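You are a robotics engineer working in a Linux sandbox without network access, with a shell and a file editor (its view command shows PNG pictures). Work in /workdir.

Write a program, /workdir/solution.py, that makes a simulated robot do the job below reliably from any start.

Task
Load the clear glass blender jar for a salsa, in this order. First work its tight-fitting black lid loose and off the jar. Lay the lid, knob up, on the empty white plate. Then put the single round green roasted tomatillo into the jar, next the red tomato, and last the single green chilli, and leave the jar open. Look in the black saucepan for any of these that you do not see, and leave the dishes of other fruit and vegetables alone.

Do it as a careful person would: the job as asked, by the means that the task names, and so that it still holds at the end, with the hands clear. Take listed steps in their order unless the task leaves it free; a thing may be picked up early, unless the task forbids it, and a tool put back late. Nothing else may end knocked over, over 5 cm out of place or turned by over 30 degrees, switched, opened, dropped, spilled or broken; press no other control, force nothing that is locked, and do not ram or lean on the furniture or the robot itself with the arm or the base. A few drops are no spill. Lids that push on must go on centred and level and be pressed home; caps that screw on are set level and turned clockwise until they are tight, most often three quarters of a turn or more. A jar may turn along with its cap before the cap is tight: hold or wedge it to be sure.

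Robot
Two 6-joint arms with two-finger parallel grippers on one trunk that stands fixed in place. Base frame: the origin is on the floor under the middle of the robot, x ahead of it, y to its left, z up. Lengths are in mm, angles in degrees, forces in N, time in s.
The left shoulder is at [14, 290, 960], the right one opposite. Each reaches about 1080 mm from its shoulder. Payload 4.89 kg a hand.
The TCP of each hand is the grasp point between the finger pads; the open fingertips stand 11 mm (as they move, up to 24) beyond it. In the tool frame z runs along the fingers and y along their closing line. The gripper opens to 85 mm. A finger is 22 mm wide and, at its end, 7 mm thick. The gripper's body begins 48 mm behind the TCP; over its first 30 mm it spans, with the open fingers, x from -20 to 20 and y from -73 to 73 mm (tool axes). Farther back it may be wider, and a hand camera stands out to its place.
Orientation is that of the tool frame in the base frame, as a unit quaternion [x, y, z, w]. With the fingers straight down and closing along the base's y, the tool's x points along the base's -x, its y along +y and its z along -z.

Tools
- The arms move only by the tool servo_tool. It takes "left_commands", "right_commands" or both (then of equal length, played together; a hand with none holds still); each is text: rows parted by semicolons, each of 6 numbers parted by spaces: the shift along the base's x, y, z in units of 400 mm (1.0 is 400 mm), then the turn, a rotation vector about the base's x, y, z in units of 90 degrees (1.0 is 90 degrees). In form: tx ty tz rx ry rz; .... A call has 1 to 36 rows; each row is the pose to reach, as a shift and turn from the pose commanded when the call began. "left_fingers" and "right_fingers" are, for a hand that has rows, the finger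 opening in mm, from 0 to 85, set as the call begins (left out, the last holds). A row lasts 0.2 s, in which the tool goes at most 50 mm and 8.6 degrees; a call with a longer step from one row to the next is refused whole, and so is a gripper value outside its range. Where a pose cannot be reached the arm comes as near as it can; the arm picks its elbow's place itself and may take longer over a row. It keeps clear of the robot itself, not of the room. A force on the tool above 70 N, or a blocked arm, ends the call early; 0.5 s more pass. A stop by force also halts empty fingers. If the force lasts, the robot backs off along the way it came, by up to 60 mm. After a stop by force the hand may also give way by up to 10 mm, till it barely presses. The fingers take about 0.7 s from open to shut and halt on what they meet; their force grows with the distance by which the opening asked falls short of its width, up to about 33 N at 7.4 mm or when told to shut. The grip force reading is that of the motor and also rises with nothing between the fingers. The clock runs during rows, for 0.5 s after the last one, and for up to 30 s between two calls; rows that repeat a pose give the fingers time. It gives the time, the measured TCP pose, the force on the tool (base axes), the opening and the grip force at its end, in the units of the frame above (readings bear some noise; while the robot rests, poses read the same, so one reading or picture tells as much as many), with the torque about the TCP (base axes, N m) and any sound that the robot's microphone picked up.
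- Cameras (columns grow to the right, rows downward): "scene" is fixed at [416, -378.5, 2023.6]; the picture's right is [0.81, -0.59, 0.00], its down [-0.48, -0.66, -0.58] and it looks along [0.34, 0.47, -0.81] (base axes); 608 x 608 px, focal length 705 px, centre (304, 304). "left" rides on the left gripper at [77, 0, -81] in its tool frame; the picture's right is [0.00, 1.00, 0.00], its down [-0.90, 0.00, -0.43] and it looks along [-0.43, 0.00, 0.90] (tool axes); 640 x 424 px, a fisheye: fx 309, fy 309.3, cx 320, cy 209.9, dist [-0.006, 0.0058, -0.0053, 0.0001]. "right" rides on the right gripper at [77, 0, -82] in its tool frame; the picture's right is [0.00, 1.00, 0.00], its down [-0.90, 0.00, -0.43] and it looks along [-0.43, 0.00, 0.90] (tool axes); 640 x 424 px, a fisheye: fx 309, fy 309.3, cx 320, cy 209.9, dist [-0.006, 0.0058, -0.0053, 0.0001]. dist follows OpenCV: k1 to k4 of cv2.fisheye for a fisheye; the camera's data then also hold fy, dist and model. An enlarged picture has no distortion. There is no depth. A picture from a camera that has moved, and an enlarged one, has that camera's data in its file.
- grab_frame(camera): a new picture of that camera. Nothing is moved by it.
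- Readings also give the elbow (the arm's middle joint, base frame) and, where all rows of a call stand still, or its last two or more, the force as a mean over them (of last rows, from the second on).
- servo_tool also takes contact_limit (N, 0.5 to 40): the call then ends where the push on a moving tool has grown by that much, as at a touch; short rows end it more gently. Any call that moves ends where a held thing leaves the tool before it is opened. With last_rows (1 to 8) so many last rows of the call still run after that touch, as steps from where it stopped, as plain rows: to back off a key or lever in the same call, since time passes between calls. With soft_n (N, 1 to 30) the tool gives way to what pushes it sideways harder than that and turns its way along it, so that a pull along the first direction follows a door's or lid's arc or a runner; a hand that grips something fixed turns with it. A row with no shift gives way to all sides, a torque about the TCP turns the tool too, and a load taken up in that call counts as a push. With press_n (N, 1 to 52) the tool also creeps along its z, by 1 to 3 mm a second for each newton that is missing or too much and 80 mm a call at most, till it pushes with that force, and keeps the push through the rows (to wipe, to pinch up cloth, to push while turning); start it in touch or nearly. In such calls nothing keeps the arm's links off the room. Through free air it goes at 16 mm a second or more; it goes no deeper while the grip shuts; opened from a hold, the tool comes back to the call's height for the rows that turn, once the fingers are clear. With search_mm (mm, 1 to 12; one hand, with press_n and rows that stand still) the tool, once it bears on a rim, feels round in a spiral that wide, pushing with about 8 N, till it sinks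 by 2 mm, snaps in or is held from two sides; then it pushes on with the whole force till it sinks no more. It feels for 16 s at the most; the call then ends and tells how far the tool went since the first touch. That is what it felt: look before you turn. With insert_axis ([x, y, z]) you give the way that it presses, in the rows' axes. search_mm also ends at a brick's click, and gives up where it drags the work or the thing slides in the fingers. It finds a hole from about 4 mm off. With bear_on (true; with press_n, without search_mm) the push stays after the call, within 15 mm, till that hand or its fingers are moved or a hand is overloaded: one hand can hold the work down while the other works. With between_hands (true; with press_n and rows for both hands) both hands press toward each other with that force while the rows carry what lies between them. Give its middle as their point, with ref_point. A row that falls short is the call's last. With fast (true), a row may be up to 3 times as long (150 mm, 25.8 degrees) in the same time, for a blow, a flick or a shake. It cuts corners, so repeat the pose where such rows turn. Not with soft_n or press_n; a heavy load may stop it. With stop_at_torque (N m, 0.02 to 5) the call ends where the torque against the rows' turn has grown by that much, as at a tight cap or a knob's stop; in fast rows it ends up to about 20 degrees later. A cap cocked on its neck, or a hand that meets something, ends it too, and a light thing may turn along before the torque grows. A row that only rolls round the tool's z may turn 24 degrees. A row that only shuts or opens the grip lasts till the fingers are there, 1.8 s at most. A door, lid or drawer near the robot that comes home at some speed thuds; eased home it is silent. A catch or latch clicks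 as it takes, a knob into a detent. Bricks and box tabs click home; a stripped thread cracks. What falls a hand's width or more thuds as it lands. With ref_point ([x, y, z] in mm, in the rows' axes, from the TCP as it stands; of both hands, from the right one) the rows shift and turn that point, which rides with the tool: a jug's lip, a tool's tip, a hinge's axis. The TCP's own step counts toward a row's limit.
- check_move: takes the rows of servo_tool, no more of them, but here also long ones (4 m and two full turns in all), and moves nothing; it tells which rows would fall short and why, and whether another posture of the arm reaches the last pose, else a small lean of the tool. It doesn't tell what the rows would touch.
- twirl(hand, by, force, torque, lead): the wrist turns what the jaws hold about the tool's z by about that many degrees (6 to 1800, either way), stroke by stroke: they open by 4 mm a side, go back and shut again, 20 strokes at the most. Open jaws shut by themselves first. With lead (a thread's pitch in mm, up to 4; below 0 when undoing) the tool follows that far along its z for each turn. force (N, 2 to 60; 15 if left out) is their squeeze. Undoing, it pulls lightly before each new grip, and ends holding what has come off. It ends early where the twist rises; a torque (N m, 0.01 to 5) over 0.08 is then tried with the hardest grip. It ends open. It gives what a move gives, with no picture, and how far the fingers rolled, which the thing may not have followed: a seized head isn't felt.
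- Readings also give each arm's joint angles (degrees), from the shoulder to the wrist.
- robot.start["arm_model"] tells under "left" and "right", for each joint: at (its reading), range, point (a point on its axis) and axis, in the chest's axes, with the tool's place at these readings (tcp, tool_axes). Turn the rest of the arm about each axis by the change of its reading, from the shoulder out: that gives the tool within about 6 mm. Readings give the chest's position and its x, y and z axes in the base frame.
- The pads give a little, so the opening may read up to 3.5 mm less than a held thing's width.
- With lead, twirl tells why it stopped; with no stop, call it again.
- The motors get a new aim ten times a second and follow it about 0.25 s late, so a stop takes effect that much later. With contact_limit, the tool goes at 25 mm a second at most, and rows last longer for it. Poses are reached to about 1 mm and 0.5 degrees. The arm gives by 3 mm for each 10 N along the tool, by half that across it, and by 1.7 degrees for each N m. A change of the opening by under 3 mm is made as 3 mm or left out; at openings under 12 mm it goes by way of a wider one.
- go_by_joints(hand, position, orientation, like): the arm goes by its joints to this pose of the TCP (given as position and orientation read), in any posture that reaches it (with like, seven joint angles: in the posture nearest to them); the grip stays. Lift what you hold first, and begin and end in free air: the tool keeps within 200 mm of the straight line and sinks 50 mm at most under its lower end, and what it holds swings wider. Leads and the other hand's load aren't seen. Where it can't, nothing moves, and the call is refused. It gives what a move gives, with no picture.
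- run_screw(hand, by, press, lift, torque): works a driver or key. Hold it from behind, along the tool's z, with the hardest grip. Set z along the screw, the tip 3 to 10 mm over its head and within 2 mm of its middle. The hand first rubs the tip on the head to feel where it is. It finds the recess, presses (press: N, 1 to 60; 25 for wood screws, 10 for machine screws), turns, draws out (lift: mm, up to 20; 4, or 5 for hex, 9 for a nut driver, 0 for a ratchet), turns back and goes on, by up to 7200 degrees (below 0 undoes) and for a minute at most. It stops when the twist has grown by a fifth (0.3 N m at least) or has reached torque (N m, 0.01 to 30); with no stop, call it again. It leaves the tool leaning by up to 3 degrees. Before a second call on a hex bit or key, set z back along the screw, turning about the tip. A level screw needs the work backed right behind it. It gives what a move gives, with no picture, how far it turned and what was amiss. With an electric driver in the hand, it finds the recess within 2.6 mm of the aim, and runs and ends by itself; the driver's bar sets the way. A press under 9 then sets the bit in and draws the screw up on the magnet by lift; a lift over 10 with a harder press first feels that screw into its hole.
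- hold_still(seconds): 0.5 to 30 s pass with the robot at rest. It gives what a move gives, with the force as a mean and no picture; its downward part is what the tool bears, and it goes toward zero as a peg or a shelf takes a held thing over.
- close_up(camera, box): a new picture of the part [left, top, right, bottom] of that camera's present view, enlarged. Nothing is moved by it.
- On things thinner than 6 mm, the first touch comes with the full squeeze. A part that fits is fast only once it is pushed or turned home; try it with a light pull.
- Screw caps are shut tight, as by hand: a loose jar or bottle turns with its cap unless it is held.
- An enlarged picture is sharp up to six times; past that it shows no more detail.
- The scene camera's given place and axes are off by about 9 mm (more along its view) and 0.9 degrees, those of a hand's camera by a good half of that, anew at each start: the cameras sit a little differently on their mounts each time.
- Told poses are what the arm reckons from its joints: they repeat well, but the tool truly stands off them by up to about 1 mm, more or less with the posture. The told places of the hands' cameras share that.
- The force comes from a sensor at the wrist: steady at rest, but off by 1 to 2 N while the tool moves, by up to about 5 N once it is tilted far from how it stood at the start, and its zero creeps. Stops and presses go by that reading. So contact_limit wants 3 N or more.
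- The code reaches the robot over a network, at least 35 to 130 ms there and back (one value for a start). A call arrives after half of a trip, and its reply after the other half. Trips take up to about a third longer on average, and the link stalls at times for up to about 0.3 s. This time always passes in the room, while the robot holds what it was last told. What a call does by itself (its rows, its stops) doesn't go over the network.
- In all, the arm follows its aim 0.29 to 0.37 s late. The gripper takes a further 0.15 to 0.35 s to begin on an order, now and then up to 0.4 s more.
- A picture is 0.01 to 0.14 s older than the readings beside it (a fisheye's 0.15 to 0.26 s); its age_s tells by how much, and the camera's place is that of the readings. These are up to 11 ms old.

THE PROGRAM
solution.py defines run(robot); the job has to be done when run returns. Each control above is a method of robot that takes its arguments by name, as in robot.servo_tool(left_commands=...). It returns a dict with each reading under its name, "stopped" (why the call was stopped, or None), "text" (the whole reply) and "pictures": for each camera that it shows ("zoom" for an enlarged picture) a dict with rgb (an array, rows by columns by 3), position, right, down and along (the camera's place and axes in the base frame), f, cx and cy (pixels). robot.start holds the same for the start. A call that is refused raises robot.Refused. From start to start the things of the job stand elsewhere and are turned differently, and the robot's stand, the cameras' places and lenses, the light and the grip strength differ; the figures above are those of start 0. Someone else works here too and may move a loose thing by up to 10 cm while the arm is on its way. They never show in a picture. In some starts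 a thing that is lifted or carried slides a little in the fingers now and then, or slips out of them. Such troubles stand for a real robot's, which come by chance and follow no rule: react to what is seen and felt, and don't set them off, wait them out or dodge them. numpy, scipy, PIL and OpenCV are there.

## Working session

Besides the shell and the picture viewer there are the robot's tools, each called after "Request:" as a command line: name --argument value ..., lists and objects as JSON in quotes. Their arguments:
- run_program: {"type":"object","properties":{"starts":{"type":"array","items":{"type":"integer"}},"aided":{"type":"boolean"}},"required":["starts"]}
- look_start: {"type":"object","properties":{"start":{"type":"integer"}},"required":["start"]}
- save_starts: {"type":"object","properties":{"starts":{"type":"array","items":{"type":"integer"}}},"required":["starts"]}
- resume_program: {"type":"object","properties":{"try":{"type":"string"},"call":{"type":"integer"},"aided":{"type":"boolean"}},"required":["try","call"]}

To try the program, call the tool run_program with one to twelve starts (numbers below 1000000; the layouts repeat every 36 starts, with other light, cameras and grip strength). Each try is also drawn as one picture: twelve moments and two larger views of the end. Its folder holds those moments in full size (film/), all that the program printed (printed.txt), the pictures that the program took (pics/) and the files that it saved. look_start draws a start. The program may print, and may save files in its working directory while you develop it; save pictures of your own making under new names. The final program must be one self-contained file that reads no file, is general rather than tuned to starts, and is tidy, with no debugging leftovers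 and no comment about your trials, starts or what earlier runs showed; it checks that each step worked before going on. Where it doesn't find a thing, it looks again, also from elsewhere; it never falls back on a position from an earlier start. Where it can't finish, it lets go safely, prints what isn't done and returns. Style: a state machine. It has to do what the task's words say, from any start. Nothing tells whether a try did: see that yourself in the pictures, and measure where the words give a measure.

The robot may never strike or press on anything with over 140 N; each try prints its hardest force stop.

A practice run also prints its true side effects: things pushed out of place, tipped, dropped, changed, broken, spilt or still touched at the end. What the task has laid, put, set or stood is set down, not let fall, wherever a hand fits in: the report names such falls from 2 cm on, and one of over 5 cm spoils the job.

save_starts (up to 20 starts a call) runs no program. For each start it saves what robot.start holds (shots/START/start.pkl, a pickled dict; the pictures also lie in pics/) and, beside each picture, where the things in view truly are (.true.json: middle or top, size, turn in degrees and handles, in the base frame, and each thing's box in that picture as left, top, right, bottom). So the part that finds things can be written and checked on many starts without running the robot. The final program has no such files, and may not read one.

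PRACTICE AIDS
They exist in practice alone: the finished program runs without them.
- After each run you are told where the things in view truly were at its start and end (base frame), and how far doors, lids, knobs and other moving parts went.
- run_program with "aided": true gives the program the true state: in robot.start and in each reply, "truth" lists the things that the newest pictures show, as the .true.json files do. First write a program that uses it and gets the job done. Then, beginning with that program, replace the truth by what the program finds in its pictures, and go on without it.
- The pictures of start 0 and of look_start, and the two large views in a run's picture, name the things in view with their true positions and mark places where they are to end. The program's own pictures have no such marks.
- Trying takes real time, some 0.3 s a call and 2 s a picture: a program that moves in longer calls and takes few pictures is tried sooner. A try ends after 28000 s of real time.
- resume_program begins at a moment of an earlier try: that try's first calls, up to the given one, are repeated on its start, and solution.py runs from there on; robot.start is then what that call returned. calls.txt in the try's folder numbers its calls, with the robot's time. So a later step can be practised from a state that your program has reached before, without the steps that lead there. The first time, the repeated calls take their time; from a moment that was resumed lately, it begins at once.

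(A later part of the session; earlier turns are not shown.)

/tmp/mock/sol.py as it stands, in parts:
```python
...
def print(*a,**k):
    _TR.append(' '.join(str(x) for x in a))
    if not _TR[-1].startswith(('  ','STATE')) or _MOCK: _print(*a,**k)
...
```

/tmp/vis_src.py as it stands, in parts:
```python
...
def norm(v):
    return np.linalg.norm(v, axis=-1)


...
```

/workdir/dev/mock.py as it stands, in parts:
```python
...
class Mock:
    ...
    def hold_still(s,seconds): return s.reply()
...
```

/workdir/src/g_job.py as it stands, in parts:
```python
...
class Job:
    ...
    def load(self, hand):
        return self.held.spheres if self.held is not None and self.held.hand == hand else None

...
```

```bash
cd /workdir && ls runs/037_start228 && cat runs/037_start228/trace.txt | head -150 && cat dev/t2.py && cat dev/hook_log.py
```

```text
calls.txt
film
film.png
log.pkl
pics
printed.txt
solution.py
trace.txt
  #0 start
STATE calibrate t=0
  #2 2.7 l rows9 {'left_fingers': 85.0} [605.0, 330.1, 1369.4] F [0.3, -0.9, 0.0] op 85.2 0.0  
  #3 grab_frame left
  #5 5.7 r rows10 {'right_fingers': 85.0} [670.6, -189.7, 1370.1] F [-0.4, -0.2, -1.0] op 85.2 0.1  
  #6 grab_frame right
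  #8 8.3 l rows8 {'left_fingers': 85.0} [760.4, 520.7, 1330.0] F [-0.5, -0.8, 0.8] op 85.2 0.0  
  #9 grab_frame left
  #11 10.7 r rows7 {'right_fingers': 85.0} [700.0, -330.6, 1329.4] F [-0.4, 0.9, -0.4] op 85.2 0.1  
  #12 grab_frame right
  SEE find_mount_error  [ -3.8   0.6 -12.4]  0.74 
  #13 grab_frame left
  #15 16.2 l rows15  [722.0, 501.6, 1308.7] F [0.2, -2.0, 0.4] op 85.2 0.0  
  #16 grab_frame left
  SEE find_aim_error  [-0.5  0.5]  0.91 
  SEE find_mount_error  [ -3.9   0.8 -12.4]  0.74 
  SEE find_mount_error  [-2.2 -3.3  7.8]  0.76 
  #17 grab_frame right
  #19 23.3 r rows15  [657.6, -316.7, 1299.9] F [-0.5, -0.6, -0.1] op 85.2 0.1  
  #20 grab_frame right
  SEE find_aim_error  [0.  1.5]  0.89 
  SEE find_mount_error  [-2.2 -2.8  7.7]  0.76 
  SEE find_corner  [696.  -83.7 900. ]  0.65 
STATE survey t=23
  #22 29.6 l rows15 {'left_fingers': 85.0} [760.6, 519.8, 1330.3] F [0.7, -0.4, 0.1] op 85.2 0.0  
  #24 33.5 r rows15 {'right_fingers': 85.0} [700.0, -330.2, 1329.5] F [-0.1, 0.5, -0.4] op 85.2 0.0  
  #25 grab_frame left
  #26 grab_frame right
  #28 36.3 l rows8 {'left_fingers': 85.0} [604.1, 330.0, 1369.4] F [0.3, -0.5, 0.9] op 85.2 0.1  
  #30 38.5 r rows7 {'right_fingers': 85.0} [670.7, -190.2, 1370.0] F [-0.4, -0.8, -0.2] op 85.2 0.0  
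  #31 grab_frame left
  #32 grab_frame right
  SEE find_pan  [ 899.4 -288.7  947. ]  0.74 err 2
  SEE find_plate  [926.  579.4 900. ]  0.84 err 2
  SEE find_knob  [ 909.8   88.9 1168. ]  0.69 err 1
  SEE find_handle  -83.1  0.63 err -2
  SEE find_item chilli [950.4 315.3 912. ] yaw 87 0.68 err 6
  SEE find_item tomato [ 900.  -254.3  972. ] yaw 101 0.59 err 1
  SEE find_item tomatillo [ 938.5 -334.   964. ] yaw 0 0.55 err 1
STATE pull_lid t=38
  #34 50.9 l rows9 {'left_fingers': 85.0} [500.2, 469.8, 1340.4] F [0.2, -0.4, 0.6] op 85.2 0.0  
  #36 56.4 r rows23 {'right_fingers': 55.0} [915.3, -99.6, 1098.7] F [-0.5, 0.9, 0.6] op 55.2 0.1  
  #37 grab_frame left
  #38 grab_frame right
  SEE find_jar  [910.6  90.  900. ]  0.55 err 2
  SEE find_handle  -81.4  0.56 err -0
  #40 58.4 r rows2  [919.4, -88.1, 1092.3] F [-0.3, 0.6, -0.1] op 55.2 0.0  
  #42 62.5 r rows4 {'contact_limit': 6.0} [925.7, -20.9, 1053.9] F [-0.1, 0.4, 0.0] op 55.2 0.0  
  #43 64.3 r rows1 {'right_fingers': 0.0} [925.5, -21.0, 1054.2] F [0.1, 1.4, 0.7] op 16.0 44.8  
  #45 68.6 l rows15 {'left_fingers': 85.0} [860.6, 123.0, 1243.2] F [-0.2, -0.9, 0.2] op 85.2 0.0  
  #46 grab_frame left
  SEE find_knob  [ 909.7   87.9 1168. ]  0.69 err 1
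  #48 73.3 l rows4 {'contact_limit': 6.0} [905.3, 92.1, 1178.4] F [-0.4, -0.5, -0.3] op 85.2 0.1  
  #49 hold_still 0.5
  #50 76.8 l rows1 {'left_fingers': 0.0} [904.8, 91.6, 1178.7] F [-3.3, 0.6, 2.0] op 39.2 44.4  
  #52 79.2 l rows8  [905.2, 91.5, 1200.4] F [0.1, -0.1, -1.3] op 39.2 44.3  pop | lid [910, 89, 1172] y-81 t0
  #53 hold_still 0.5
  #54 81.9 r rows1 {'right_fingers': 55.0} [925.6, -21.0, 1054.3] F [-0.1, 1.0, -0.4] op 55.2 0.1  
  #56 83.3 l rows3  [905.0, 91.4, 1233.6] F [-0.2, -0.9, -0.4] op 39.2 44.3   | lid [910, 89, 1205] y-81 t0
  #58 85.2 r rows5  [918.2, -99.6, 1098.6] F [0.1, 1.4, -0.4] op 55.2 0.1  
STATE lay_lid t=85
  #60 89.4 l rows16  [920.5, 582.9, 1015.8] F [0.2, -2.2, -0.3] op 39.2 44.4   | lid [925, 582, 987] y-71 t0
  #62 95.4 r rows25 {'right_fingers': 85.0} [625.7, -23.7, 1366.9] F [0.4, 0.4, -0.9] op 84.8 0.0  
  #64 96.6 r rows2  [620.3, -19.9, 1370.0] F [0.0, 0.1, -0.2] op 85.2 0.1  
  #65 grab_frame left
  #66 grab_frame right
  SEE find_plate  [924.8 581.2 900. ]  0.55 err 1
  #68 98.7 l rows4  [919.0, 583.7, 973.5] F [0.3, -0.6, 0.0] op 39.2 44.3   | lid [924, 583, 944] y-71 t0
  #70 101.2 l rows10 {'contact_limit': 3.5} [919.5, 583.5, 956.2] F [1.1, -0.9, 0.5] op 39.2 43.6 in row 9 (left hand): the force on the tool changed by as much as w  | lid [924, 582, 927] y-71 t0
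  #71 102.5 l rows1 {'left_fingers': 69.2} [919.5, 583.5, 956.3] F [0.6, -0.4, 0.3] op 70.0 0.0  
  #73 104.4 l rows5  [889.9, 597.7, 1054.8] F [0.2, -1.9, -0.7] op 70.0 0.1  
  #74 grab_frame left
  SEE find_knob  [924.4 582.7 945. ]  0.69 err 1
STATE pick t=104
  #76 109.2 l rows14 {'left_fingers': 85.0} [500.0, 469.9, 1340.0] F [0.4, 0.1, 0.5] op 84.8 0.0  
  #78 114.3 r rows18 {'right_fingers': 59.0} [923.5, -313.5, 1062.2] F [-0.3, -0.3, -0.4] op 58.8 0.2  
  #79 grab_frame right
  SEE find_pan  [ 903.1 -292.4  947. ]  0.64 err 3
  SEE find_item tomatillo [ 940. -334.  964.] yaw 0 0.57 err 1
  #81 119.2 r rows4 {'contact_limit': 6.0} [938.6, -331.0, 976.0] F [-0.2, -0.2, 0.0] op 58.8 0.2  
  #82 120.7 r rows1 {'right_fingers': 39.0} [938.2, -331.9, 976.1] F [0.2, -0.4, -0.5] op 38.8 0.0  
  #83 122.7 r rows1 {'right_fingers': 30.3} [938.1, -331.8, 976.5] F [0.1, -0.1, -0.4] op 35.2 24.0  
  #85 124.6 r rows5  [925.3, -312.9, 1062.2] F [0.1, -0.8, -1.3] op 35.2 24.2   | tomatillo [925, -316, 1049] y-93 t29
STATE deliver t=125
  #87 129.4 r rows16  [902.7, 82.6, 1196.5] F [-0.7, -0.7, -0.3] op 35.2 24.0   | tomatillo [910, 85, 1186] y-22 t2
  #88 grab_frame left
  #89 grab_frame right
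  SEE find_jar  [907.8  89.  900. ]  0.58 err 3
  #91 131.3 r rows2  [900.7, 84.0, 1189.3] F [-1.0, 0.1, -0.2] op 35.2 24.2   | tomatillo [908, 86, 1179] y-22 t3
  #93 133.9 r rows3 {'contact_limit': 6.0} [900.7, 84.4, 1149.5] F [-0.6, -0.1, -0.2] op 35.2 24.4   | tomatillo [908, 87, 1139] y-22 t2
  #94 135.3 r rows1 {'right_fingers': 49.2} [900.7, 84.3, 1149.5] F [-0.4, -0.3, 0.0] op 49.6 0.1  thud | tomatillo [892, 104, 935] y-153 t164
  #96 137.0 r rows4  [900.5, 84.1, 1195.6] F [-0.7, 0.1, -0.7] op 49.6 0.0  
STATE peek t=137
  #98 142.3 r rows21 {'right_fingers': 85.0} [499.5, -449.8, 1340.5] F [-0.1, 0.3, 0.5] op 85.2 0.0  
  #100 147.9 l rows23 {'left_fingers': 85.0} [897.2, 87.2, 1193.6] F [0.4, -0.3, 1.1] op 84.8 0.2  
  #101 grab_frame left
  SEE find_jar  [909.4  88.4 900. ]  0.59 err 1
  SEE is_in_jar tomatillo True  
STATE pick t=148
  #103 154.5 l rows23 {'left_fingers': 85.0} [500.4, 470.4, 1339.4] F [0.3, -0.6, 0.9] op 84.8 0.1  
  #105 159.0 r rows16 {'right_fingers': 70.0} [893.8, -248.5, 1069.2] F [-0.3, -0.1, -0.1] op 70.4 0.1  
  #106 grab_frame right
  SEE find_pan  [ 899.7 -288.7  947. ]  0.73 err 2
  SEE find_item tomato [ 898.8 -254.9  972. ] yaw 85 0.66 err 2
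  #108 163.9 r rows4 {'contact_limit': 6.0} [898.0, -254.9, 980.2] F [0.4, 0.0, -0.9] op 70.4 0.1  
  #109 166.0 r rows1 {'right_fingers': 50.0} [898.0, -255.0, 979.9] F [-0.2, -0.2, -0.7] op 50.0 0.0 in row 1 (right hand): the held thing left the tool; the commanded  
  #110 167.1 r rows1 {'right_fingers': 50.0} [897.9, -255.0, 979.8] F [-0.5, -0.4, -0.9] op 50.0 0.3  
  #111 169.2 r rows1 {'right_fingers': 41.3} [897.8, -254.9, 980.5] F [0.0, -0.3, 2.1] op 44.4 14.2  
  #113 171.1 r rows5  [892.5, -249.3, 1068.4] F [-0.1, -0.1, -1.8] op 44.4 14.5   | tomato [894, -250, 1060] y-94 t67
STATE deliver t=171
  #115 175.3 r rows13  [905.5, 82.8, 1199.7] F [-0.5, 0.0, -1.3] op 44.0 13.2   | tomato [910, 88, 1194] y-146 t64
  #116 grab_frame left
  #117 grab_frame right
  SEE find_jar  [908.   87.9 900. ]  0.54 err 3
  #119 179.4 r rows4 {'contact_limit': 6.0} [904.7, 81.4, 1144.8] F [-0.4, 1.0, -0.6] op 44.0 13.0   | tomato [909, 86, 1140] y-147 t64
  #120 180.7 r rows1 {'right_fingers': 58.4} [904.6, 81.4, 1145.0] F [-0.5, 1.1, 0.1] op 59.2 0.1  thud, thud | tomatillo [900, 111, 939] y-77 t67 tomato [932, 87, 948] y-106 t128
  #122 182.4 r rows4  [904.0, 82.5, 1200.3] F [-0.8, 0.7, 0.3] op 59.2 0.0  
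STATE peek t=182
  #124 187.7 r rows21 {'right_fingers': 85.0} [500.1, -449.9, 1339.3] F [-0.4, 0.6, -0.2] op 85.2 0.1  
  #126 193.3 l rows23 {'left_fingers': 85.0} [897.6, 85.8, 1193.4] F [0.1, -1.7, 0.8] op 84.8 0.1  
  #127 grab_frame left
  SEE find_jar  [909.7  87.8 900. ]  0.49 err 2
  SEE is_in_jar tomato True  
STATE pick t=193
  #129 199.5 l rows17 {'left_fingers': 56.0} [941.1, 330.7, 1018.6] F [-0.3, 0.5, 1.4] op 56.0 0.1  
  #130 grab_frame left
  SEE find_item chilli [950.4 312.8 912. ] yaw 85 0.7 err 8
  #132 200.9 l rows2  [942.9, 325.1, 1005.9] F [-0.5, 0.2, 0.8] op 56.0 0.0  
  #134 205.1 l rows4 {'contact_limit': 6.0} [949.8, 314.7, 929.7] F [-0.2, 0.8, 0.2] op 56.0 0.1  
  #135 206.8 l rows1 {'left_fingers': 29.0} [949.7, 314.6, 930.1] F [0.1, 1.0, 0.7] op 28.8 0.1  
  #136 209.0 l rows1 {'left_fingers': 20.3} [949.6, 314.7, 930.4] F [-0.3, 0.9, 0.5] op 26.0 27.2  
  #138 210.8 l rows5  [941.5, 327.9, 1018.6] F [-0.1, -0.1, -0.1] op 26.0 27.7   | chilli [942, 334, 999] y92 t6
STATE deliver t=211
  #140 215.7 l rows14  [906.5, 97.6, 1196.9] F [-0.2, 0.2, 0.3] op 26.0 27.8   | chilli [907, 94, 1177] y121 t36
  #141 grab_frame left
  #142 grab_frame right
  SEE find_jar  [910.   89.9 900. ]  0.54 err 1
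  #144 217.6 l rows2  [906.0, 100.0, 1188.5] F [-0.6, -0.1, 0.9] op 26.0 27.2   | chilli [907, 96, 1169] y121 t36
  #146 220.5 l rows3 {'contact_limit': 6.0} [906.4, 99.5, 1140.2] F [-0.4, 0.3, -0.3] op 26.0 27.3   | chilli [907, 96, 1121] y121 t36
  #147 221.9 l rows1 {'left_fingers': 40.0} [906.4, 99.5, 1140.3] F [-0.6, 0.2, 0.3] op 40.0 0.1   | chilli [899, 56, 948] y166 t48
  #149 223.5 l rows4  [906.8, 100.5, 1197.2] F [-1.2, 0.2, -0.4] op 40.0 0.0  
STATE peek t=224
  #151 229.2 l rows22 {'left_fingers': 85.0} [899.4, 88.0, 1193.4] F [0.9, -1.2, 1.0] op 84.8 0.3  
  #152 grab_frame left
  SEE find_jar  [909.9  87.5 900. ]  0.41 err 2
  SEE is_in_jar chilli True  
STATE check t=229
STATE survey t=229
  #154 234.8 l rows22 {'left_fingers': 85.0} [760.4, 519.9, 1329.6] F [-0.2, -0.1, 0.6] op 84.8 0.1  
  #156 237.4 r rows8 {'right_fingers': 85.0} [699.8, -329.5, 1329.8] F [-0.7, 0.2, 0.2] op 85.2 0.1  
exec(open('/workdir/dev/vis.py').read())
ims=[]
for run in sys.argv[1:]:
    G=[e for e in hand_looks(run) if e['state']=='peek']
    for e in G[1:3]:
        v=V(e); u=v.project(T(e,'plum tomato')).astype(int); im=canvas(v)
        ims.append(label(cv2.resize(im[max(u[1]-60,0):u[1]+60,max(u[0]-60,0):u[0]+60],(300,300),interpolation=cv2.INTER_CUBIC),run))
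sheet(ims,4)


# ======================= DEV: logging =======================
import pickle as _pk, time as _tm, traceback as _tb
_N={TOMATILLO:'roasted tomatillo',TOMATO:'plum tomato',CHILLI:'jalapeno chilli'}
_print=print; _TR=[]
def print(*a,**k):
    _TR.append(' '.join(str(x) for x in a))
    if not _TR[-1].startswith(('  ','STATE')) or _MOCK: _print(*a,**k)
_MOCK=False
class _Rob:
    def __init__(s,r):
        s.r=r; s.start=r.start; s.Refused=r.Refused; s.n=0; s.truth={}; s.log=[]; s.clock=0; s.job=None; s.note(r.start,'start',{})
    def note(s,r,name,kw):
        s.clock=r.get('clock',s.clock); ch=[]
        for t in r.get('truth') or []:
            o=s.truth.get(t['name'])
            if o and 'yaw' in t and 'tilt' in t and t['name']!='lid' and 'centre' in t:
                d=np.linalg.norm(np.subtract(o['centre'],t['centre']))
                if d>2.5 or abs(wrap(o['yaw']-t['yaw']))>3 or abs(o['tilt']-t['tilt'])>1.5: ch.append('%s %s y%d t%d'%(t['name'].split()[-1],[int(v) for v in t['centre']],t['yaw'],t['tilt']))
            s.truth[t['name']]=t
        e={'n':s.n,'name':name,'kw':{k:v for k,v in kw.items() if 'commands' not in k},'truth':dict(s.truth),'r':{k:v for k,v in r.items() if k not in('pictures','text','truth')}}
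        s.log.append(e)
        if name=='servo_tool':
            h='left' if 'left_commands' in kw else 'right'
            print('  #%d %.1f %s rows%d'%(s.n,s.clock,h[0],kw[h+'_commands'].count(';')+1),e['kw'] or '',r[h+'_position'],'F',r[h+'_wrist_force'],'op',r[h+'_opening'],r[h+'_grip_force'],(r['stopped'] or '')[8:75],r.get('heard') or '',*(['|']+ch if ch else []))
        elif name=='check_move':
            if 'short' in r.get('text',''): print('SHORT #%d'%s.n,r['text'][:200])
            if ch: print('  #%d |'%s.n,*ch)
        else: print('  #%d %s'%(s.n,name),*kw.values(),*(['|']+ch if ch else []))
    def __getattr__(s,name):
        f=getattr(s.r,name)
        def g(**kw):
            s.n+=1; r=f(**kw); s.note(r,name,kw); return r
        return g
_R=None
def _wrapstate(name):
    f=getattr(Job,name)
    def g(self,*a,**k):
        print('STATE',name,'t=%.0f'%_R.clock); _R.state=name; return f(self,*a,**k)
    setattr(Job,name,g)
for _n in ('calibrate','peek','survey','slide_jar','turn_jar','pull_lid','take_lid','lay_lid','pick','deliver','set_down','turn_back','check','recover','give_up'): _wrapstate(_n)
_look0=Job.look
def _look(self,*cams):
    import copy,sys
    out=[]
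    for c in cams:
        out+=_look0(self,c)
        _R.log[-1].update(why=sys._getframe(1).f_code.co_name,state=_R.state,errors={h:c.mount_error for h,c in self.cameras.items()},casts={h:c.cast for h,c in self.cameras.items()},aims={h:c.aim_error for h,c in self.cameras.items()},readings={k:v for k,v in self.driver.readings.items() if k not in('pictures','text','truth','arm_model')},
            load={h:self.load(h) for h in HANDS},held=None if self.held is None else (self.held.hand,self.held.kind and self.held.kind.name,self.held.middle),loaded=[k.name for k in self.loaded],
            world={k:copy.deepcopy(getattr(self.world,k)) for k in ('jar','handle','knob','plate','pan','corner','clutter')},items={k.name:(i.middle,i.yaw) for k,i in self.world.items.items()})
    return out
Job.look=_look
_good=good; _SC=[]
def good(found,least):
    _SC.append(found[1]); return _good(found,least)
def _truth_of(name,a):
    T=_R.truth
    try:
        if name=='find_knob': return np.array(T['blender lid']['handles'][0])
        if name=='find_plate': return np.array(T['enamel plate']['centre'])
        if name=='find_jar': return np.array(T['blender jar']['handles'][0])-106.7*heading(T['blender jar']['yaw'])
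        if name=='find_pan': return np.array(T['saucepan']['centre'])-85.2*heading(T['saucepan']['yaw'])
        if name=='find_handle': return T['blender jar']['yaw']
        if name=='find_item': return np.array(T[_N[a[0]]]['centre'])
    except KeyError: pass
def _wrapfind(name):
    f=globals()[name]
    def g(*a):
        _SC.clear(); r=f(*a); t=_truth_of(name,a); x=r.middle if isinstance(r,Item) else r; e=''
        if x is not None and t is not None:
            e=wrap(x-t) if name=='find_handle' else norm((x-t)[:2]); e='err %.0f%s'%(e,' BIG' if abs(e)>13 else '')
        print('  SEE',name,a[0].name if isinstance(a[0],Kind) else '',x if x is None or name=='is_in_jar' else np.round(x,1),'yaw %.0f'%r.yaw if isinstance(r,Item) else '',*np.round(_SC,2),e); return r
    globals()[name]=g
for _n in ('find_mount_error','find_aim_error','find_corner','find_pan','find_plate','find_jar','find_knob','find_handle','find_item','is_in_jar'): _wrapfind(_n)
def run(robot):
    global _R
    _R=_Rob(robot); t=_tm.process_time()
    try:
        _R.job=Job(_R); _R.job.run()
    except Exception: _TR.append(_tb.format_exc()); _print(_tb.format_exc().splitlines()[-1][:150])
    finally:
        _pk.dump(_R.log,open('log.pkl','wb'))
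        print('END clock %.0f calls %d cpu %.0f troubles %d'%(_R.clock,_R.n,_tm.process_time()-t,sum(_R.job.troubles.values())))
        open('trace.txt','w').write('\n'.join(_TR)+'\n')
```

```bash
cd /workdir && sed -n 385,420p src/g_job.py; grep -n "tomato" runs/037_start230/trace.txt runs/037_start231/trace.txt | cut -c1-260; cat runs/037_start228/printed.txt
```

```text
        raise Trouble("its place is not steady")

    def enter(self, reach):
        """Go the last, straight way slowly, and no further than to a touch."""
        hand = reach.hand
        self.way_out[hand] = reach.before
        if norm(self.driver.pose(hand)[0] - reach.before) > 2.0:
            self.driver.line(hand, reach.position + 0.85 * reach.way_out, reach.frame)
        for _ in range(2):
            self.driver.line(hand, reach.position, reach.frame, contact_limit=6.0)
            self.check_hold(hand)
            if norm(self.driver.pose(hand)[0] - reach.position) < 4.0:
                return
        raise Trouble(f"the {hand} hand met something")

    def lower(self, reach):
        """Lower the load till it is borne, near the height of the reach, and let go of it."""
        hand = reach.hand
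        self.driver.line(hand, reach.position + 18.0 * UP, reach.frame, step=25.0)
        self.check_hold(hand)
        for _ in range(2):
            self.driver.line(hand, reach.position - 6.0 * UP, step=3.0, contact_limit=3.5)
            if self.driver.pose(hand)[0][2] < reach.position[2] + 7.0:
                break
        held, self.held = self.held, None
        position, frame = self.driver.pose(hand)
        self.driver.fingers(hand, held.width + (30.0 if held.kind is None else RELEASE_GAP))
        self.way_out[hand] = position + reach.way_out
        return position + frame @ held.middle

    def take(self, hand, kind, middle, spheres):
        position, frame = self.driver.pose(hand)
        spheres = np.c_[(spheres[:, :3] - position) @ frame, spheres[:, 3]]
        self.held = Held(hand, kind, (middle - position) @ frame, spheres, frame, self.driver.opening(hand))

    def grip(self, hand, least, most, what):
runs/037_start230/trace.txt:38:  SEE find_item tomato [ 851.1 -204.4  972. ] yaw 98 0.6 err 1
runs/037_start230/trace.txt:133:  SEE find_item tomato [ 848.9 -205.   972. ] yaw 85 0.68 err 2
runs/037_start230/trace.txt:138:  #144 203.7 r rows5  [849.6, -213.3, 1068.3] F [-0.5, -0.3, -1.2] op 42.8 4.0   | tomato [850, -214, 1058] y-89 t72
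runs/037_start230/trace.txt:140:  #146 208.3 r rows13  [758.5, 171.8, 1202.0] F [-0.3, 0.1, -1.5] op 42.8 4.2   | tomato [762, 175, 1193] y-131 t70
runs/037_start230/trace.txt:144:  #150 213.0 r rows4 {'contact_limit': 6.0} [759.3, 170.2, 1131.1] F [-0.7, 0.7, -1.7] op 42.8 3.4   | tomato [763, 174, 1123] y-132 t69
runs/037_start230/trace.txt:145:  #151 214.3 r rows1 {'right_fingers': 58.1} [759.3, 170.1, 1131.2] F [-0.9, 0.7, -1.0] op 58.4 0.2  thud | tomatillo [784, 170, 935] y-92 t29 tomato [742, 183, 947] y-115 t148
runs/037_start230/trace.txt:152:  SEE is_in_jar tomato True  
runs/037_start231/trace.txt:38:  SEE find_item tomato [ 849.8 -254.6  972. ] yaw 87 0.62 err 1
runs/037_start231/trace.txt:131:  SEE find_item tomato [ 850.4 -254.3  972. ] yaw 80 0.65 err 1
runs/037_start231/trace.txt:137:  #142 204.5 r rows5  [851.0, -263.0, 1069.1] F [-0.2, 1.2, -0.9] op 38.4 8.9   | tomato [850, -263, 1061] y-95 t67
runs/037_start231/trace.txt:139:  #144 209.2 r rows13  [858.6, -5.3, 1201.8] F [-1.2, 2.5, -1.2] op 38.4 8.7   | tomato [860, -3, 1194] y-127 t67
runs/037_start231/trace.txt:143:  #148 211.1 r rows3  [859.2, -7.6, 1191.9] F [-1.1, 2.6, -1.0] op 38.4 8.8   | tomato [861, -5, 1185] y-127 t67
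runs/037_start231/trace.txt:144:  #150 214.5 r rows4 {'contact_limit': 6.0} [859.0, -7.9, 1132.7] F [-1.0, 2.5, -1.1] op 38.4 8.8   | tomato [861, -6, 1125] y-128 t67
runs/037_start231/trace.txt:145:  #151 215.8 r rows1 {'right_fingers': 52.4} [859.0, -7.9, 1132.8] F [-1.0, 2.6, -0.3] op 52.9 0.0  thud | tomatillo [858, -25, 940] y-119 t85 tomato [887, 3, 956] y28 t87
runs/037_start231/trace.txt:152:  SEE is_in_jar tomato True  
The jar is loaded and open.
END clock 242 calls 164 cpu 31 troubles 0
```

```bash
cd /workdir && python - <<'E'
import pickle
L=pickle.load(open('runs/037_start228/log.pkl','rb'))
for e in L:
    if e['n'] in (106,108,109,111,113,119,120,122,127,147,152,156):
        print(e['n'],e['truth']['plum tomato'])
E
sed -n 1,294p src/d_plan.py | grep -n "def plan_drop" ; grep -n "RELEASE_GAP\|spread_for" src/*.py
```

```text
106 {'name': 'plum tomato', 'centre': [901.0, -255.0, 972.0], 'size': [72.0, 50.0, 50.0], 'yaw': -95.0, 'tilt': 67, 'foot_top_z': [939.0, 1005.0]}
108 {'name': 'plum tomato', 'centre': [901.0, -255.0, 972.0], 'size': [72.0, 50.0, 50.0], 'yaw': -95.0, 'tilt': 67, 'foot_top_z': [939.0, 1005.0]}
109 {'name': 'plum tomato', 'centre': [899.0, -256.0, 972.0], 'size': [72.0, 50.0, 50.0], 'yaw': -94.0, 'tilt': 67, 'foot_top_z': [939.0, 1005.0]}
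111 {'name': 'plum tomato', 'centre': [899.0, -256.0, 972.0], 'size': [72.0, 50.0, 50.0], 'yaw': -94.0, 'tilt': 67, 'foot_top_z': [939.0, 1005.0]}
113 {'name': 'plum tomato', 'centre': [894.0, -250.0, 1060.0], 'size': [72.0, 50.0, 50.0], 'yaw': -94.0, 'tilt': 67, 'foot_top_z': [1027.0, 1093.0]}
119 {'name': 'plum tomato', 'centre': [909.0, 86.0, 1140.0], 'size': [72.0, 50.0, 50.0], 'yaw': -147.0, 'tilt': 64, 'foot_top_z': [1090.0, 1190.0]}
120 {'name': 'plum tomato', 'centre': [932.0, 87.0, 948.0], 'size': [72.0, 50.0, 50.0], 'yaw': -106.0, 'tilt': 128, 'foot_top_z': [904.0, 992.0]}
122 {'name': 'plum tomato', 'centre': [932.0, 87.0, 948.0], 'size': [72.0, 50.0, 50.0], 'yaw': -106.0, 'tilt': 128, 'foot_top_z': [904.0, 993.0]}
127 {'name': 'plum tomato', 'centre': [932.0, 87.0, 948.0], 'size': [72.0, 50.0, 50.0], 'yaw': -106.0, 'tilt': 128, 'foot_top_z': [904.0, 993.0]}
147 {'name': 'plum tomato', 'centre': [932.0, 87.0, 948.0], 'size': [72.0, 50.0, 50.0], 'yaw': -106.0, 'tilt': 128, 'foot_top_z': [904.0, 993.0]}
152 {'name': 'plum tomato', 'centre': [932.0, 87.0, 948.0], 'size': [72.0, 50.0, 50.0], 'yaw': -106.0, 'tilt': 128, 'foot_top_z': [904.0, 993.0]}
156 {'name': 'plum tomato', 'centre': [932.0, 87.0, 948.0], 'size': [72.0, 50.0, 50.0], 'yaw': -106.0, 'tilt': 128, 'foot_top_z': [904.0, 993.0]}
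101:def plan_drop(space, kind, held, now=None):
src/d_plan.py:4:RELEASE_GAP = 14.0
src/d_plan.py:69:def spread_for(kind):
src/d_plan.py:77:    space = replace(space, opening=spread_for(kind)).allowing(**{kind.name: 6.0})
src/d_plan.py:114:    space = replace(space, opening=kind.width + RELEASE_GAP)
src/g_job.py:411:        self.driver.fingers(hand, held.width + (30.0 if held.kind is None else RELEASE_GAP))
src/g_job.py:652:        reach = self.come_near(hand, plan, lambda _: self.measure_item(hand, kind), spread_for(kind))
src/g_job.py:672:        self.driver.fingers(hand, held.width + RELEASE_GAP)
src/g_job.py:706:        space = self.space(hand, kind.width + RELEASE_GAP).allowing(counter=6.0)
```

```bash
cd /workdir && sed -n 418,445p src/g_job.py; sed -n 60,135p src/d_plan.py; sed -n 131,147p runs/037_start230/trace.txt | cut -c1-220;  sed -n 129,147p runs/037_start231/trace.txt | cut -c1-220
```

```text
        self.held = Held(hand, kind, (middle - position) @ frame, spheres, frame, self.driver.opening(hand))

    def grip(self, hand, least, most, what):
        """Shut the fingers on something hard and check its width."""
        self.driver.fingers(hand, 0.0)
        if not least < self.driver.opening(hand) < most:
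            raise Trouble(f"the fingers missed {what}")

    def squeeze(self, hand, kind):
        """Bring the fingers up to an ingredient, then shut them by just so much that they hold it unbruised."""
        for opening in kind.width + np.array([3.0, -5.7, -11.0]):
            self.driver.fingers(hand, opening)
            if self.driver.grip_force(hand) > 3.0 + 2.0 * (opening > kind.width):
                return
        raise Trouble(f"the fingers missed the {kind.name}")

    # ------------------------------------------------------------ the jar

    def knob_space(self, hand):
        return self.space(hand, OPEN).allowing(lid=10.0)

    def jar_grips(self, hand):
        """The room for a hand that moves the jar, and its grips: on the shut jar's knob, or on the open one's wall."""
        if self.world.lid_is_on:
            return Space(self.world, hand, OPEN, allow={"lid": 10.0}), knob_grips(self.world.knob)
        return Space(self.world, hand, WALL_OPENING), rim_grips(self.world.jar)

    def seize_jar(self, hand, plan):


def pinch_positions(middle, frames, width, floor, gap):
    """TCP positions that put a thing's middle between the pads, raised till the fingertips clear its floor."""
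    positions = middle - frames[..., 2] * (fingertip(width) - 14.0)
    lowest = positions[:, 2] + (frames[:, 2, :] @ pad_corners(width).T).min(-1)
    return positions + np.maximum(floor + gap - lowest, 0.0)[:, None] * UP


def spread_for(kind):
    """The opening with which an ingredient is approached."""
    return max(kind.width + 23.0, 56.0)


def plan_pick(space, item, now=None):
    """The best way to pinch an ingredient across its waist."""
    kind = item.kind
    space = replace(space, opening=spread_for(kind)).allowing(**{kind.name: 6.0})
    frames, pitch = frames_toward(space.hand, item.middle, np.arange(25, 101, 5), np.arange(-180, 180, 5), 90, 7.5)
    closing = frames[..., 1]
    slope = np.degrees(np.arcsin(np.abs(closing[:, 2])))
    askew = np.degrees(np.arcsin(np.abs(unit(closing * (1, 1, 0)) @ heading(item.yaw)))) * kind.is_long
    keep = (slope < 0.55 * kind.height) & (askew < (42.0 if kind is CHILLI else 22.0))
    frames, pitch, slope, askew = frames[keep], pitch[keep], slope[keep], askew[keep]
    positions = pinch_positions(item.middle, frames, kind.width, item.middle[2] - kind.height / 2, 3.0)
    merit = -0.04 * slope ** 2 - 0.015 * askew ** 2 - 0.08 * np.abs(pitch - 85.0)
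    options = []
    for way_out, bonus in ((-90.0 * frames[..., 2], 0.0), (75.0 * UP, -3.0)):
        hidden = is_hidden(space.world, positions + way_out + frames @ CAMERA_PLACE, item.middle)
        options.append(best_reach(space, positions, frames, way_out, merit + bonus - 8.0 * hidden, 3.0, 14.0, now))
    return max(options, key=score_of)


def is_hidden(world, cameras, point):
    """Whether the pan's wall stands between each camera and the point."""
    if world.pan is None:
        return np.zeros(len(cameras), bool)
    sight = point + np.linspace(0.12, 0.8, 18)[:, None, None] * (cameras - point)
    return world.distances(sight)["pan"]().min(0) < 14.0


def plan_drop(space, kind, held, now=None):
    """The best pose, as deep as the hand fits, from which an ingredient (at `held` in the tool frame) is let go."""
    jar = space.world.jar
    frames, _ = frames_toward(space.hand, jar, np.arange(15, 91, 7.5), np.arange(-180, 180, 15), 60, 15)
    frames = frames[np.abs(frames[:, 2, 1]) < 0.3]
    room = RIM_R - JAR_WALL - kind.length / 2 - 8.0
    index, height, short = grid(np.arange(len(frames)), RIM_Z + np.array([-70, -55, -40, -25, -10, 5, 20, 35]),
                                np.array([0.0, 0.5, 1.0]) * min(room, 30.0))
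    frames = frames[index.astype(int)]
    toward_arm = unit((arm_base(space.hand) - jar) * (1, 1, 0))
    middles = at_height(jar, 0.0) + height[:, None] * UP + short[:, None] * toward_arm
    ways_out = np.maximum(RIM_Z + kind.height / 2 + 35.0 - height, 25.0)[:, None] * UP
    merit = -0.09 * (height - RIM_Z) - 0.15 * short
    space = replace(space, opening=kind.width + RELEASE_GAP)
    return best_reach(space, middles - frames @ held, frames, ways_out, merit, 7.0, 14.0, now)


def plan_look(space, aim, cameras, merit, now=None):
    """The best pose that has the hand's camera at one of these places and the aim in the clear part of its picture."""
    frames, _ = frames_toward(space.hand, aim, np.arange(10, 101, 6), [0, 180], 90, 15)
    index, place = (a.astype(int) for a in grid(np.arange(len(frames)), np.arange(len(cameras))))
    frames, cameras = frames[index], cameras[place]
    right, down, along = CAMERA_AXES @ np.einsum("ni,nij->jn", unit(aim - cameras), frames)
    keep = (along > 0.0) & (np.abs(right) < 0.17) & (-0.4 < down) & (down < 0.33)
    positions = cameras - frames @ CAMERA_PLACE
    return best_reach(space, positions[keep], frames[keep], np.zeros(3), merit[place][keep], 16.0, 30.0, now)


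def plan_peek(space, now=None):
    """A pose from which the camera looks down through the jar's mouth."""
    jar = space.world.jar
    height, short = grid([110, 140, 170, 200], [0, 20, 40, 60])
    cameras = (at_height(jar, RIM_Z) + height[:, None] * UP
               + short[:, None] * unit((arm_base(space.hand) - jar) * (1, 1, 0)))
    return plan_look(space, at_height(jar, COLLAR_Z), cameras, -0.15 * short - 0.03 * height, now)
  #136 grab_frame right
  SEE find_pan  [ 848.7 -238.9  947. ]  0.72 err 3
  SEE find_item tomato [ 848.9 -205.   972. ] yaw 85 0.68 err 2
  #138 194.2 r rows2  [850.1, -212.5, 1056.7] F [-0.1, -0.1, 0.0] op 69.9 0.0  
  #140 198.4 r rows4 {'contact_limit': 6.0} [849.4, -205.7, 978.7] F [-0.2, -0.1, -0.1] op 69.9 0.0  
  #141 199.9 r rows1 {'right_fingers': 50.0} [849.4, -205.7, 978.8] F [0.1, -0.1, 0.0] op 50.0 0.1  
  #142 201.8 r rows1 {'right_fingers': 41.3} [849.3, -205.9, 979.4] F [0.2, 0.0, -0.1] op 44.1 6.2  
  #144 203.7 r rows5  [849.6, -213.3, 1068.3] F [-0.5, -0.3, -1.2] op 42.8 4.0   | tomato [850, -214, 1058] y-89 t72
STATE deliver t=204
  #146 208.3 r rows13  [758.5, 171.8, 1202.0] F [-0.3, 0.1, -1.5] op 42.8 4.2   | tomato [762, 175, 1193] y-131 t70
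  #147 grab_frame left
  #148 grab_frame right
  SEE find_jar  [761.  173.7 900. ]  0.51 err 1
  #150 213.0 r rows4 {'contact_limit': 6.0} [759.3, 170.2, 1131.1] F [-0.7, 0.7, -1.7] op 42.8 3.4   | tomato [763, 174, 1123] y-132 t69
  #151 214.3 r rows1 {'right_fingers': 58.1} [759.3, 170.1, 1131.2] F [-0.9, 0.7, -1.0] op 58.4 0.2  thud | tomatillo [784, 170, 935] y-92 t29 tomato [742, 183, 947] y-115 t148
  #153 216.2 r rows5  [759.4, 169.9, 1201.5] F [-0.7, 0.2, -1.4] op 58.4 0.0  
STATE peek t=216
  #134 grab_frame right
  SEE find_pan  [ 850.6 -289.2  947. ]  0.72 err 2
  SEE find_item tomato [ 850.4 -254.3  972. ] yaw 80 0.65 err 1
  #136 197.0 r rows4 {'contact_limit': 6.0} [850.0, -254.4, 979.6] F [-0.2, 1.3, 0.4] op 70.3 0.2  
  #137 198.5 r rows1 {'right_fingers': 50.0} [850.0, -254.4, 979.6] F [-0.2, 1.1, 0.4] op 50.4 0.1  
  #138 200.5 r rows1 {'right_fingers': 41.3} [850.0, -254.5, 979.8] F [-0.1, 0.8, 0.5] op 47.9 1.6 in row 1 (right hand): the held thing left the tool; the commanded  
  #139 201.4 r rows1 {'right_fingers': 41.3} [849.9, -254.6, 979.9] F [0.1, 0.9, 0.4] op 41.7 0.0  
  #140 202.7 r rows1 {'right_fingers': 36.0} [850.2, -254.5, 980.2] F [0.2, 0.9, 1.3] op 38.4 8.9  
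  #142 204.5 r rows5  [851.0, -263.0, 1069.1] F [-0.2, 1.2, -0.9] op 38.4 8.9   | tomato [850, -263, 1061] y-95 t67
STATE deliver t=204
  #144 209.2 r rows13  [858.6, -5.3, 1201.8] F [-1.2, 2.5, -1.2] op 38.4 8.7   | tomato [860, -3, 1194] y-127 t67
  #145 grab_frame left
  #146 grab_frame right
  SEE find_jar  [861.4  -4.6 900. ]  0.56 err 2
  #148 211.1 r rows3  [859.2, -7.6, 1191.9] F [-1.1, 2.6, -1.0] op 38.4 8.8   | tomato [861, -5, 1185] y-127 t67
  #150 214.5 r rows4 {'contact_limit': 6.0} [859.0, -7.9, 1132.7] F [-1.0, 2.5, -1.1] op 38.4 8.8   | tomato [861, -6, 1125] y-128 t67
  #151 215.8 r rows1 {'right_fingers': 52.4} [859.0, -7.9, 1132.8] F [-1.0, 2.6, -0.3] op 52.9 0.0  thud | tomatillo [858, -25, 940] y-119 t85 tomato [887, 3, 956] y28 t87
  #153 217.6 r rows5  [859.3, -7.9, 1201.5] F [-1.2, 2.7, -0.5] op 52.9 0.1  
STATE peek t=218
```

```bash
cd /workdir && cat > dev/t3.py <<'E'
import pickle,glob,sys,os,numpy as np
rows=[]
for d in sorted(glob.glob('/workdir/runs/0[23]*')):
    if not os.path.exists(d+'/log.pkl'): continue
    try: L=[e for e in pickle.load(open(d+'/log.pkl','rb')) if e['name']=='servo_tool']
    except Exception as ex: continue
    for i,e in enumerate(L):
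        for h in ('left','right'):
            f=e['kw'].get(h+'_fingers')
            if f is not None and abs(f-41.3)<0.01 and 'plum tomato' in e['truth'] and np.linalg.norm(np.array(e['r'][h+'_position'])-e['truth']['plum tomato']['centre'])<40:
                try: j=next(k for k in range(i+1,len(L)) if L[k]['kw'].get(h+'_fingers',0)>50)
                except StopIteration: continue
                F=[x['r'][h+'_grip_force'] for x in L[i:j]]; op=[x['r'][h+'_opening'] for x in L[i:j]]
                st=[(x['kw'].get(h+'_fingers'),(x['r']['stopped'] or '')[20:50]) for x in L[i-2:j] if x['r']['stopped']]
                rows.append((min(op),os.path.basename(d),h[0],max(F),F[0],op[0],st,L[j]['r'].get('heard'),e['truth']['plum tomato']['size'],e['truth']['plum tomato']['tilt']))
print(len(rows))
for r in sorted(rows,key=lambda r:r[0])[:25]: print(*r)
print('with stops')
for r in rows:
    if r[6]: print(*r)
E
python dev/t3.py
```

```text
106
38.4 037_start231 r 8.9 1.6 47.9 [(41.3, 'ght hand): the held thing left')] thud [72.0, 50.0, 50.0] 67
38.4 037_start231 r 8.9 0.0 41.7 [(41.3, 'ght hand): the held thing left')] thud [72.0, 50.0, 50.0] 67
40.8 020_start57 r 12.3 4.3 42.2 [(44.3, 'ght hand): the held thing left')] thud [72.0, 50.0, 50.0] 67
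41.3 020_start59 r 11.8 3.5 42.9 [(44.3, 'ght hand): the held thing left')] thud [72.0, 50.0, 50.0] 67
42.8 037_start230 r 6.2 6.2 44.1 [] thud [72.0, 50.0, 50.0] 67
43.2 020_start58 r 6.6 5.5 43.2 [(44.3, 'ght hand): the held thing left')] thud [72.0, 50.0, 50.0] 67
43.3 035_start203 r 8.5 5.1 43.7 [] thud [72.0, 50.0, 50.0] 67
43.6 034_start141 r 10.8 10.6 43.6 [] thud [72.0, 50.0, 50.0] 68
43.9 031_start187 r 12.4 12.4 43.9 [] thud [72.0, 50.0, 50.0] 67
44.0 026_start95 r 9.8 9.6 44.0 [] None [72.0, 50.0, 50.0] 67
44.0 029_start78 r 12.8 12.8 44.8 [] thud [72.0, 50.0, 50.0] 67
44.0 029_start99 r 10.5 10.2 44.0 [] None [72.0, 50.0, 50.0] 67
44.0 030_start144 r 13.2 13.2 44.0 [] thud [72.0, 50.0, 50.0] 67
44.0 030_start173 r 10.7 10.7 44.0 [] None [72.0, 50.0, 50.0] 67
44.0 035_start202 r 12.5 12.2 45.3 [] None [72.0, 50.0, 50.0] 68
44.0 037_start228 r 14.5 14.2 44.4 [(50.0, 'ght hand): the held thing left')] thud, thud [72.0, 50.0, 50.0] 67
44.1 030_start161 r 14.2 13.8 44.1 [] thud [72.0, 50.0, 50.0] 67
44.1 034_start161 r 13.9 13.9 44.5 [] None [72.0, 50.0, 50.0] 67
44.1 038_start230 r 12.5 12.5 44.1 [] None [72.0, 50.0, 50.0] 67
44.3 029_start77 r 9.8 9.6 44.3 [] thud [72.0, 50.0, 50.0] 67
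44.4 026_start63 r 13.8 13.8 44.4 [] None [72.0, 50.0, 50.0] 67
44.4 026_start64 r 12.0 11.7 44.4 [] None [72.0, 50.0, 50.0] 67
44.4 029_start80 r 9.1 8.7 44.4 [] thud [72.0, 50.0, 50.0] 67
44.4 030_start179 r 15.1 14.6 44.4 [] thud [72.0, 50.0, 50.0] 67
44.4 031_start155 r 9.1 8.7 44.4 [] thud [72.0, 50.0, 50.0] 67
with stops
40.8 020_start57 r 12.3 4.3 42.2 [(44.3, 'ght hand): the held thing left')] thud [72.0, 50.0, 50.0] 67
43.2 020_start58 r 6.6 5.5 43.2 [(44.3, 'ght hand): the held thing left')] thud [72.0, 50.0, 50.0] 67
41.3 020_start59 r 11.8 3.5 42.9 [(44.3, 'ght hand): the held thing left')] thud [72.0, 50.0, 50.0] 67
44.4 036_start222 r 11.1 10.9 44.4 [(None, 'ight hand): the force on the t')] None [72.0, 50.0, 50.0] 67
44.0 037_start228 r 14.5 14.2 44.4 [(50.0, 'ght hand): the held thing left')] thud, thud [72.0, 50.0, 50.0] 67
38.4 037_start231 r 8.9 1.6 47.9 [(41.3, 'ght hand): the held thing left')] thud [72.0, 50.0, 50.0] 67
38.4 037_start231 r 8.9 0.0 41.7 [(41.3, 'ght hand): the held thing left')] thud [72.0, 50.0, 50.0] 67
```

```bash
cd /workdir && sed -n 134,146p runs/037_start231/calls.txt | cut -c1-200; sed -n 106,114p runs/037_start228/calls.txt | cut -c1-200; sed -n 139,146p runs/037_start230/calls.txt | cut -c1-200
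cat > solution.py <<'E'
def run(robot):
    s=robot.start
    print(s['clock'], s['right_opening'], s['right_grip_force'])
    r=robot.hold_still(seconds=0.5)
    print(r['clock'], r['right_opening'], r['right_grip_force'])
E
```

```text
134 192.3 s grab_frame
135 192.5 s check_move
136 197.0 s servo_tool
137 198.5 s servo_tool
138 200.5 s servo_tool
139 201.4 s servo_tool
140 202.7 s servo_tool
141 202.8 s check_move
142 204.5 s servo_tool
143 205.9 s check_move
144 209.2 s servo_tool
145 209.3 s grab_frame
146 209.4 s grab_frame
106 159.1 s grab_frame
107 159.4 s check_move
108 163.9 s servo_tool
109 166.0 s servo_tool
110 167.1 s servo_tool
111 169.2 s servo_tool
112 169.3 s check_move
113 171.1 s servo_tool
114 171.9 s check_move
139 194.3 s check_move
140 198.4 s servo_tool
141 199.9 s servo_tool
142 201.8 s servo_tool
143 201.9 s check_move
144 203.7 s servo_tool
145 205.0 s check_move
146 208.3 s servo_tool
```

Request:
resume_program --try "037_start231" --call 140

```text
start 231: the program ran to its end; ended at 204 s after 1 calls; force stops 0; side effects: plum tomato broken; plum tomato is still touched; picture: runs/039_start231/film.png
truly, at the start (base frame, mm): blender jar middle [774.0, 42.0, 1017.0], turned 96.0 degrees; blender lid middle [777.0, 18.0, 1150.0], turned 96.0 degrees; enamel plate middle [879.0, 575.0, 911.0], turned 75.0 degrees; roasted tomatillo middle [889.0, -335.0, 964.0], turned -93.0 degrees; plum tomato middle [851.0, -255.0, 972.0], turned -95.0 degrees; jalapeno chilli middle [841.0, 337.0, 911.0], turned -110.0 degrees
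truly, at the end (base frame, mm): blender jar middle [861.0, 21.0, 1017.0], turned 92.0 degrees; blender lid middle [878.0, 576.0, 927.0], turned -176.0 degrees; enamel plate middle [879.0, 575.0, 911.0], turned 75.0 degrees; roasted tomatillo middle [838.0, -12.0, 940.0], turned -53.0 degrees; plum tomato middle [849.0, -255.0, 972.0], turned -95.0 degrees; jalapeno chilli middle [841.0, 337.0, 911.0], turned -110.0 degrees; saucepan middle [903.0, -358.0, 1005.0], turned -52.0 degrees; blender rotor middle [862.0, -3.0, 928.0], turned to 0.0 degrees (shut 0.0, open 360.0); oven light button middle [640.0, -280.0, 830.0], slid to -0.0 (shut 0.0, open 4.0); oven knob middle [637.0, -215.0, 834.0], turned to 0.0 degrees (shut 0.0, open 240.0); front left burner knob middle [636.0, -425.0, 836.0], turned to 0.0 degrees (shut 0.0, open 160.0); comal griddle middle [982.0, -619.0, 959.0], turned -68.0 degrees; back left burner knob middle [636.0, -513.0, 836.0], turned to 0.0 degrees (shut 0.0, open 160.0); centre burner knob middle [636.0, -601.0, 836.0], turned to 0.0 degrees (shut 0.0, open 160.0)
truly, parts that move: blender rotor turns from 0 (shut) to 360 (open) degrees: -0 at the start, -0 to -0 on the way, 0 at the end; oven knob turns from 0 (shut) to 240 (open) degrees: 0 at the start, 0 to 0 on the way, 0 at the end; pot drawer slides from 0 (shut) to 350 (open) mm: 0 at the start, 0 to 0 on the way, 0 at the end; oven light button slides from 0 (shut) to 4 (open) mm: -0 at the start, -0 to -0 on the way, -0 at the end; pan drawer slides from 0 (shut) to 350 (open) mm: 0 at the start, 0 to 0 on the way, 0 at the end; front left burner knob turns from 0 (shut) to 160 (open) degrees: 0 at the start, 0 to 0 on the way, 0 at the end; back left burner knob turns from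 0 (shut) to 160 (open) degrees: 0 at the start, 0 to 0 on the way, 0 at the end; centre burner knob turns from 0 (shut) to 160 (open) degrees: 0 at the start, 0 to 0 on the way, 0 at the end
202.7 38.4 9.2
203.8 38.4 8.9
```

Request:
resume_program --try "037_start231" --call 138

```text
start 231: the program ran to its end; ended at 202 s after 1 calls; force stops 0; side effects: plum tomato broken; picture: runs/040_start231/film.png
truly, at the start (base frame, mm): blender jar middle [774.0, 42.0, 1017.0], turned 96.0 degrees; blender lid middle [777.0, 18.0, 1150.0], turned 96.0 degrees; enamel plate middle [879.0, 575.0, 911.0], turned 75.0 degrees; roasted tomatillo middle [889.0, -335.0, 964.0], turned -93.0 degrees; plum tomato middle [851.0, -255.0, 972.0], turned -95.0 degrees; jalapeno chilli middle [841.0, 337.0, 911.0], turned -110.0 degrees
truly, at the end (base frame, mm): blender jar middle [861.0, 21.0, 1017.0], turned 92.0 degrees; blender lid middle [878.0, 576.0, 927.0], turned -176.0 degrees; enamel plate middle [879.0, 575.0, 911.0], turned 75.0 degrees; roasted tomatillo middle [838.0, -12.0, 940.0], turned -53.0 degrees; plum tomato middle [850.0, -255.0, 972.0], turned -95.0 degrees; jalapeno chilli middle [841.0, 337.0, 911.0], turned -110.0 degrees; saucepan middle [903.0, -358.0, 1005.0], turned -52.0 degrees; blender rotor middle [862.0, -3.0, 928.0], turned to 0.0 degrees (shut 0.0, open 360.0); oven light button middle [640.0, -280.0, 830.0], slid to -0.0 (shut 0.0, open 4.0); oven knob middle [637.0, -215.0, 834.0], turned to 0.0 degrees (shut 0.0, open 240.0); front left burner knob middle [636.0, -425.0, 836.0], turned to 0.0 degrees (shut 0.0, open 160.0); comal griddle middle [982.0, -619.0, 959.0], turned -68.0 degrees; back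 left burner knob middle [636.0, -513.0, 836.0], turned to 0.0 degrees (shut 0.0, open 160.0); centre burner knob middle [636.0, -601.0, 836.0], turned to 0.0 degrees (shut 0.0, open 160.0)
truly, parts that move: blender rotor turns from 0 (shut) to 360 (open) degrees: -0 at the start, -0 to -0 on the way, 0 at the end; oven knob turns from 0 (shut) to 240 (open) degrees: 0 at the start, 0 to 0 on the way, 0 at the end; pot drawer slides from 0 (shut) to 350 (open) mm: 0 at the start, 0 to 0 on the way, 0 at the end; oven light button slides from 0 (shut) to 4 (open) mm: -0 at the start, -0 to -0 on the way, -0 at the end; pan drawer slides from 0 (shut) to 350 (open) mm: 0 at the start, 0 to 0 on the way, 0 at the end; front left burner knob turns from 0 (shut) to 160 (open) degrees: 0 at the start, 0 to 0 on the way, 0 at the end; back left burner knob turns from 0 (shut) to 160 (open) degrees: 0 at the start, 0 to 0 on the way, 0 at the end; centre burner knob turns from 0 (shut) to 160 (open) degrees: 0 at the start, 0 to 0 on the way, 0 at the end
200.5 47.9 2.1
201.6 41.7 0.0
```

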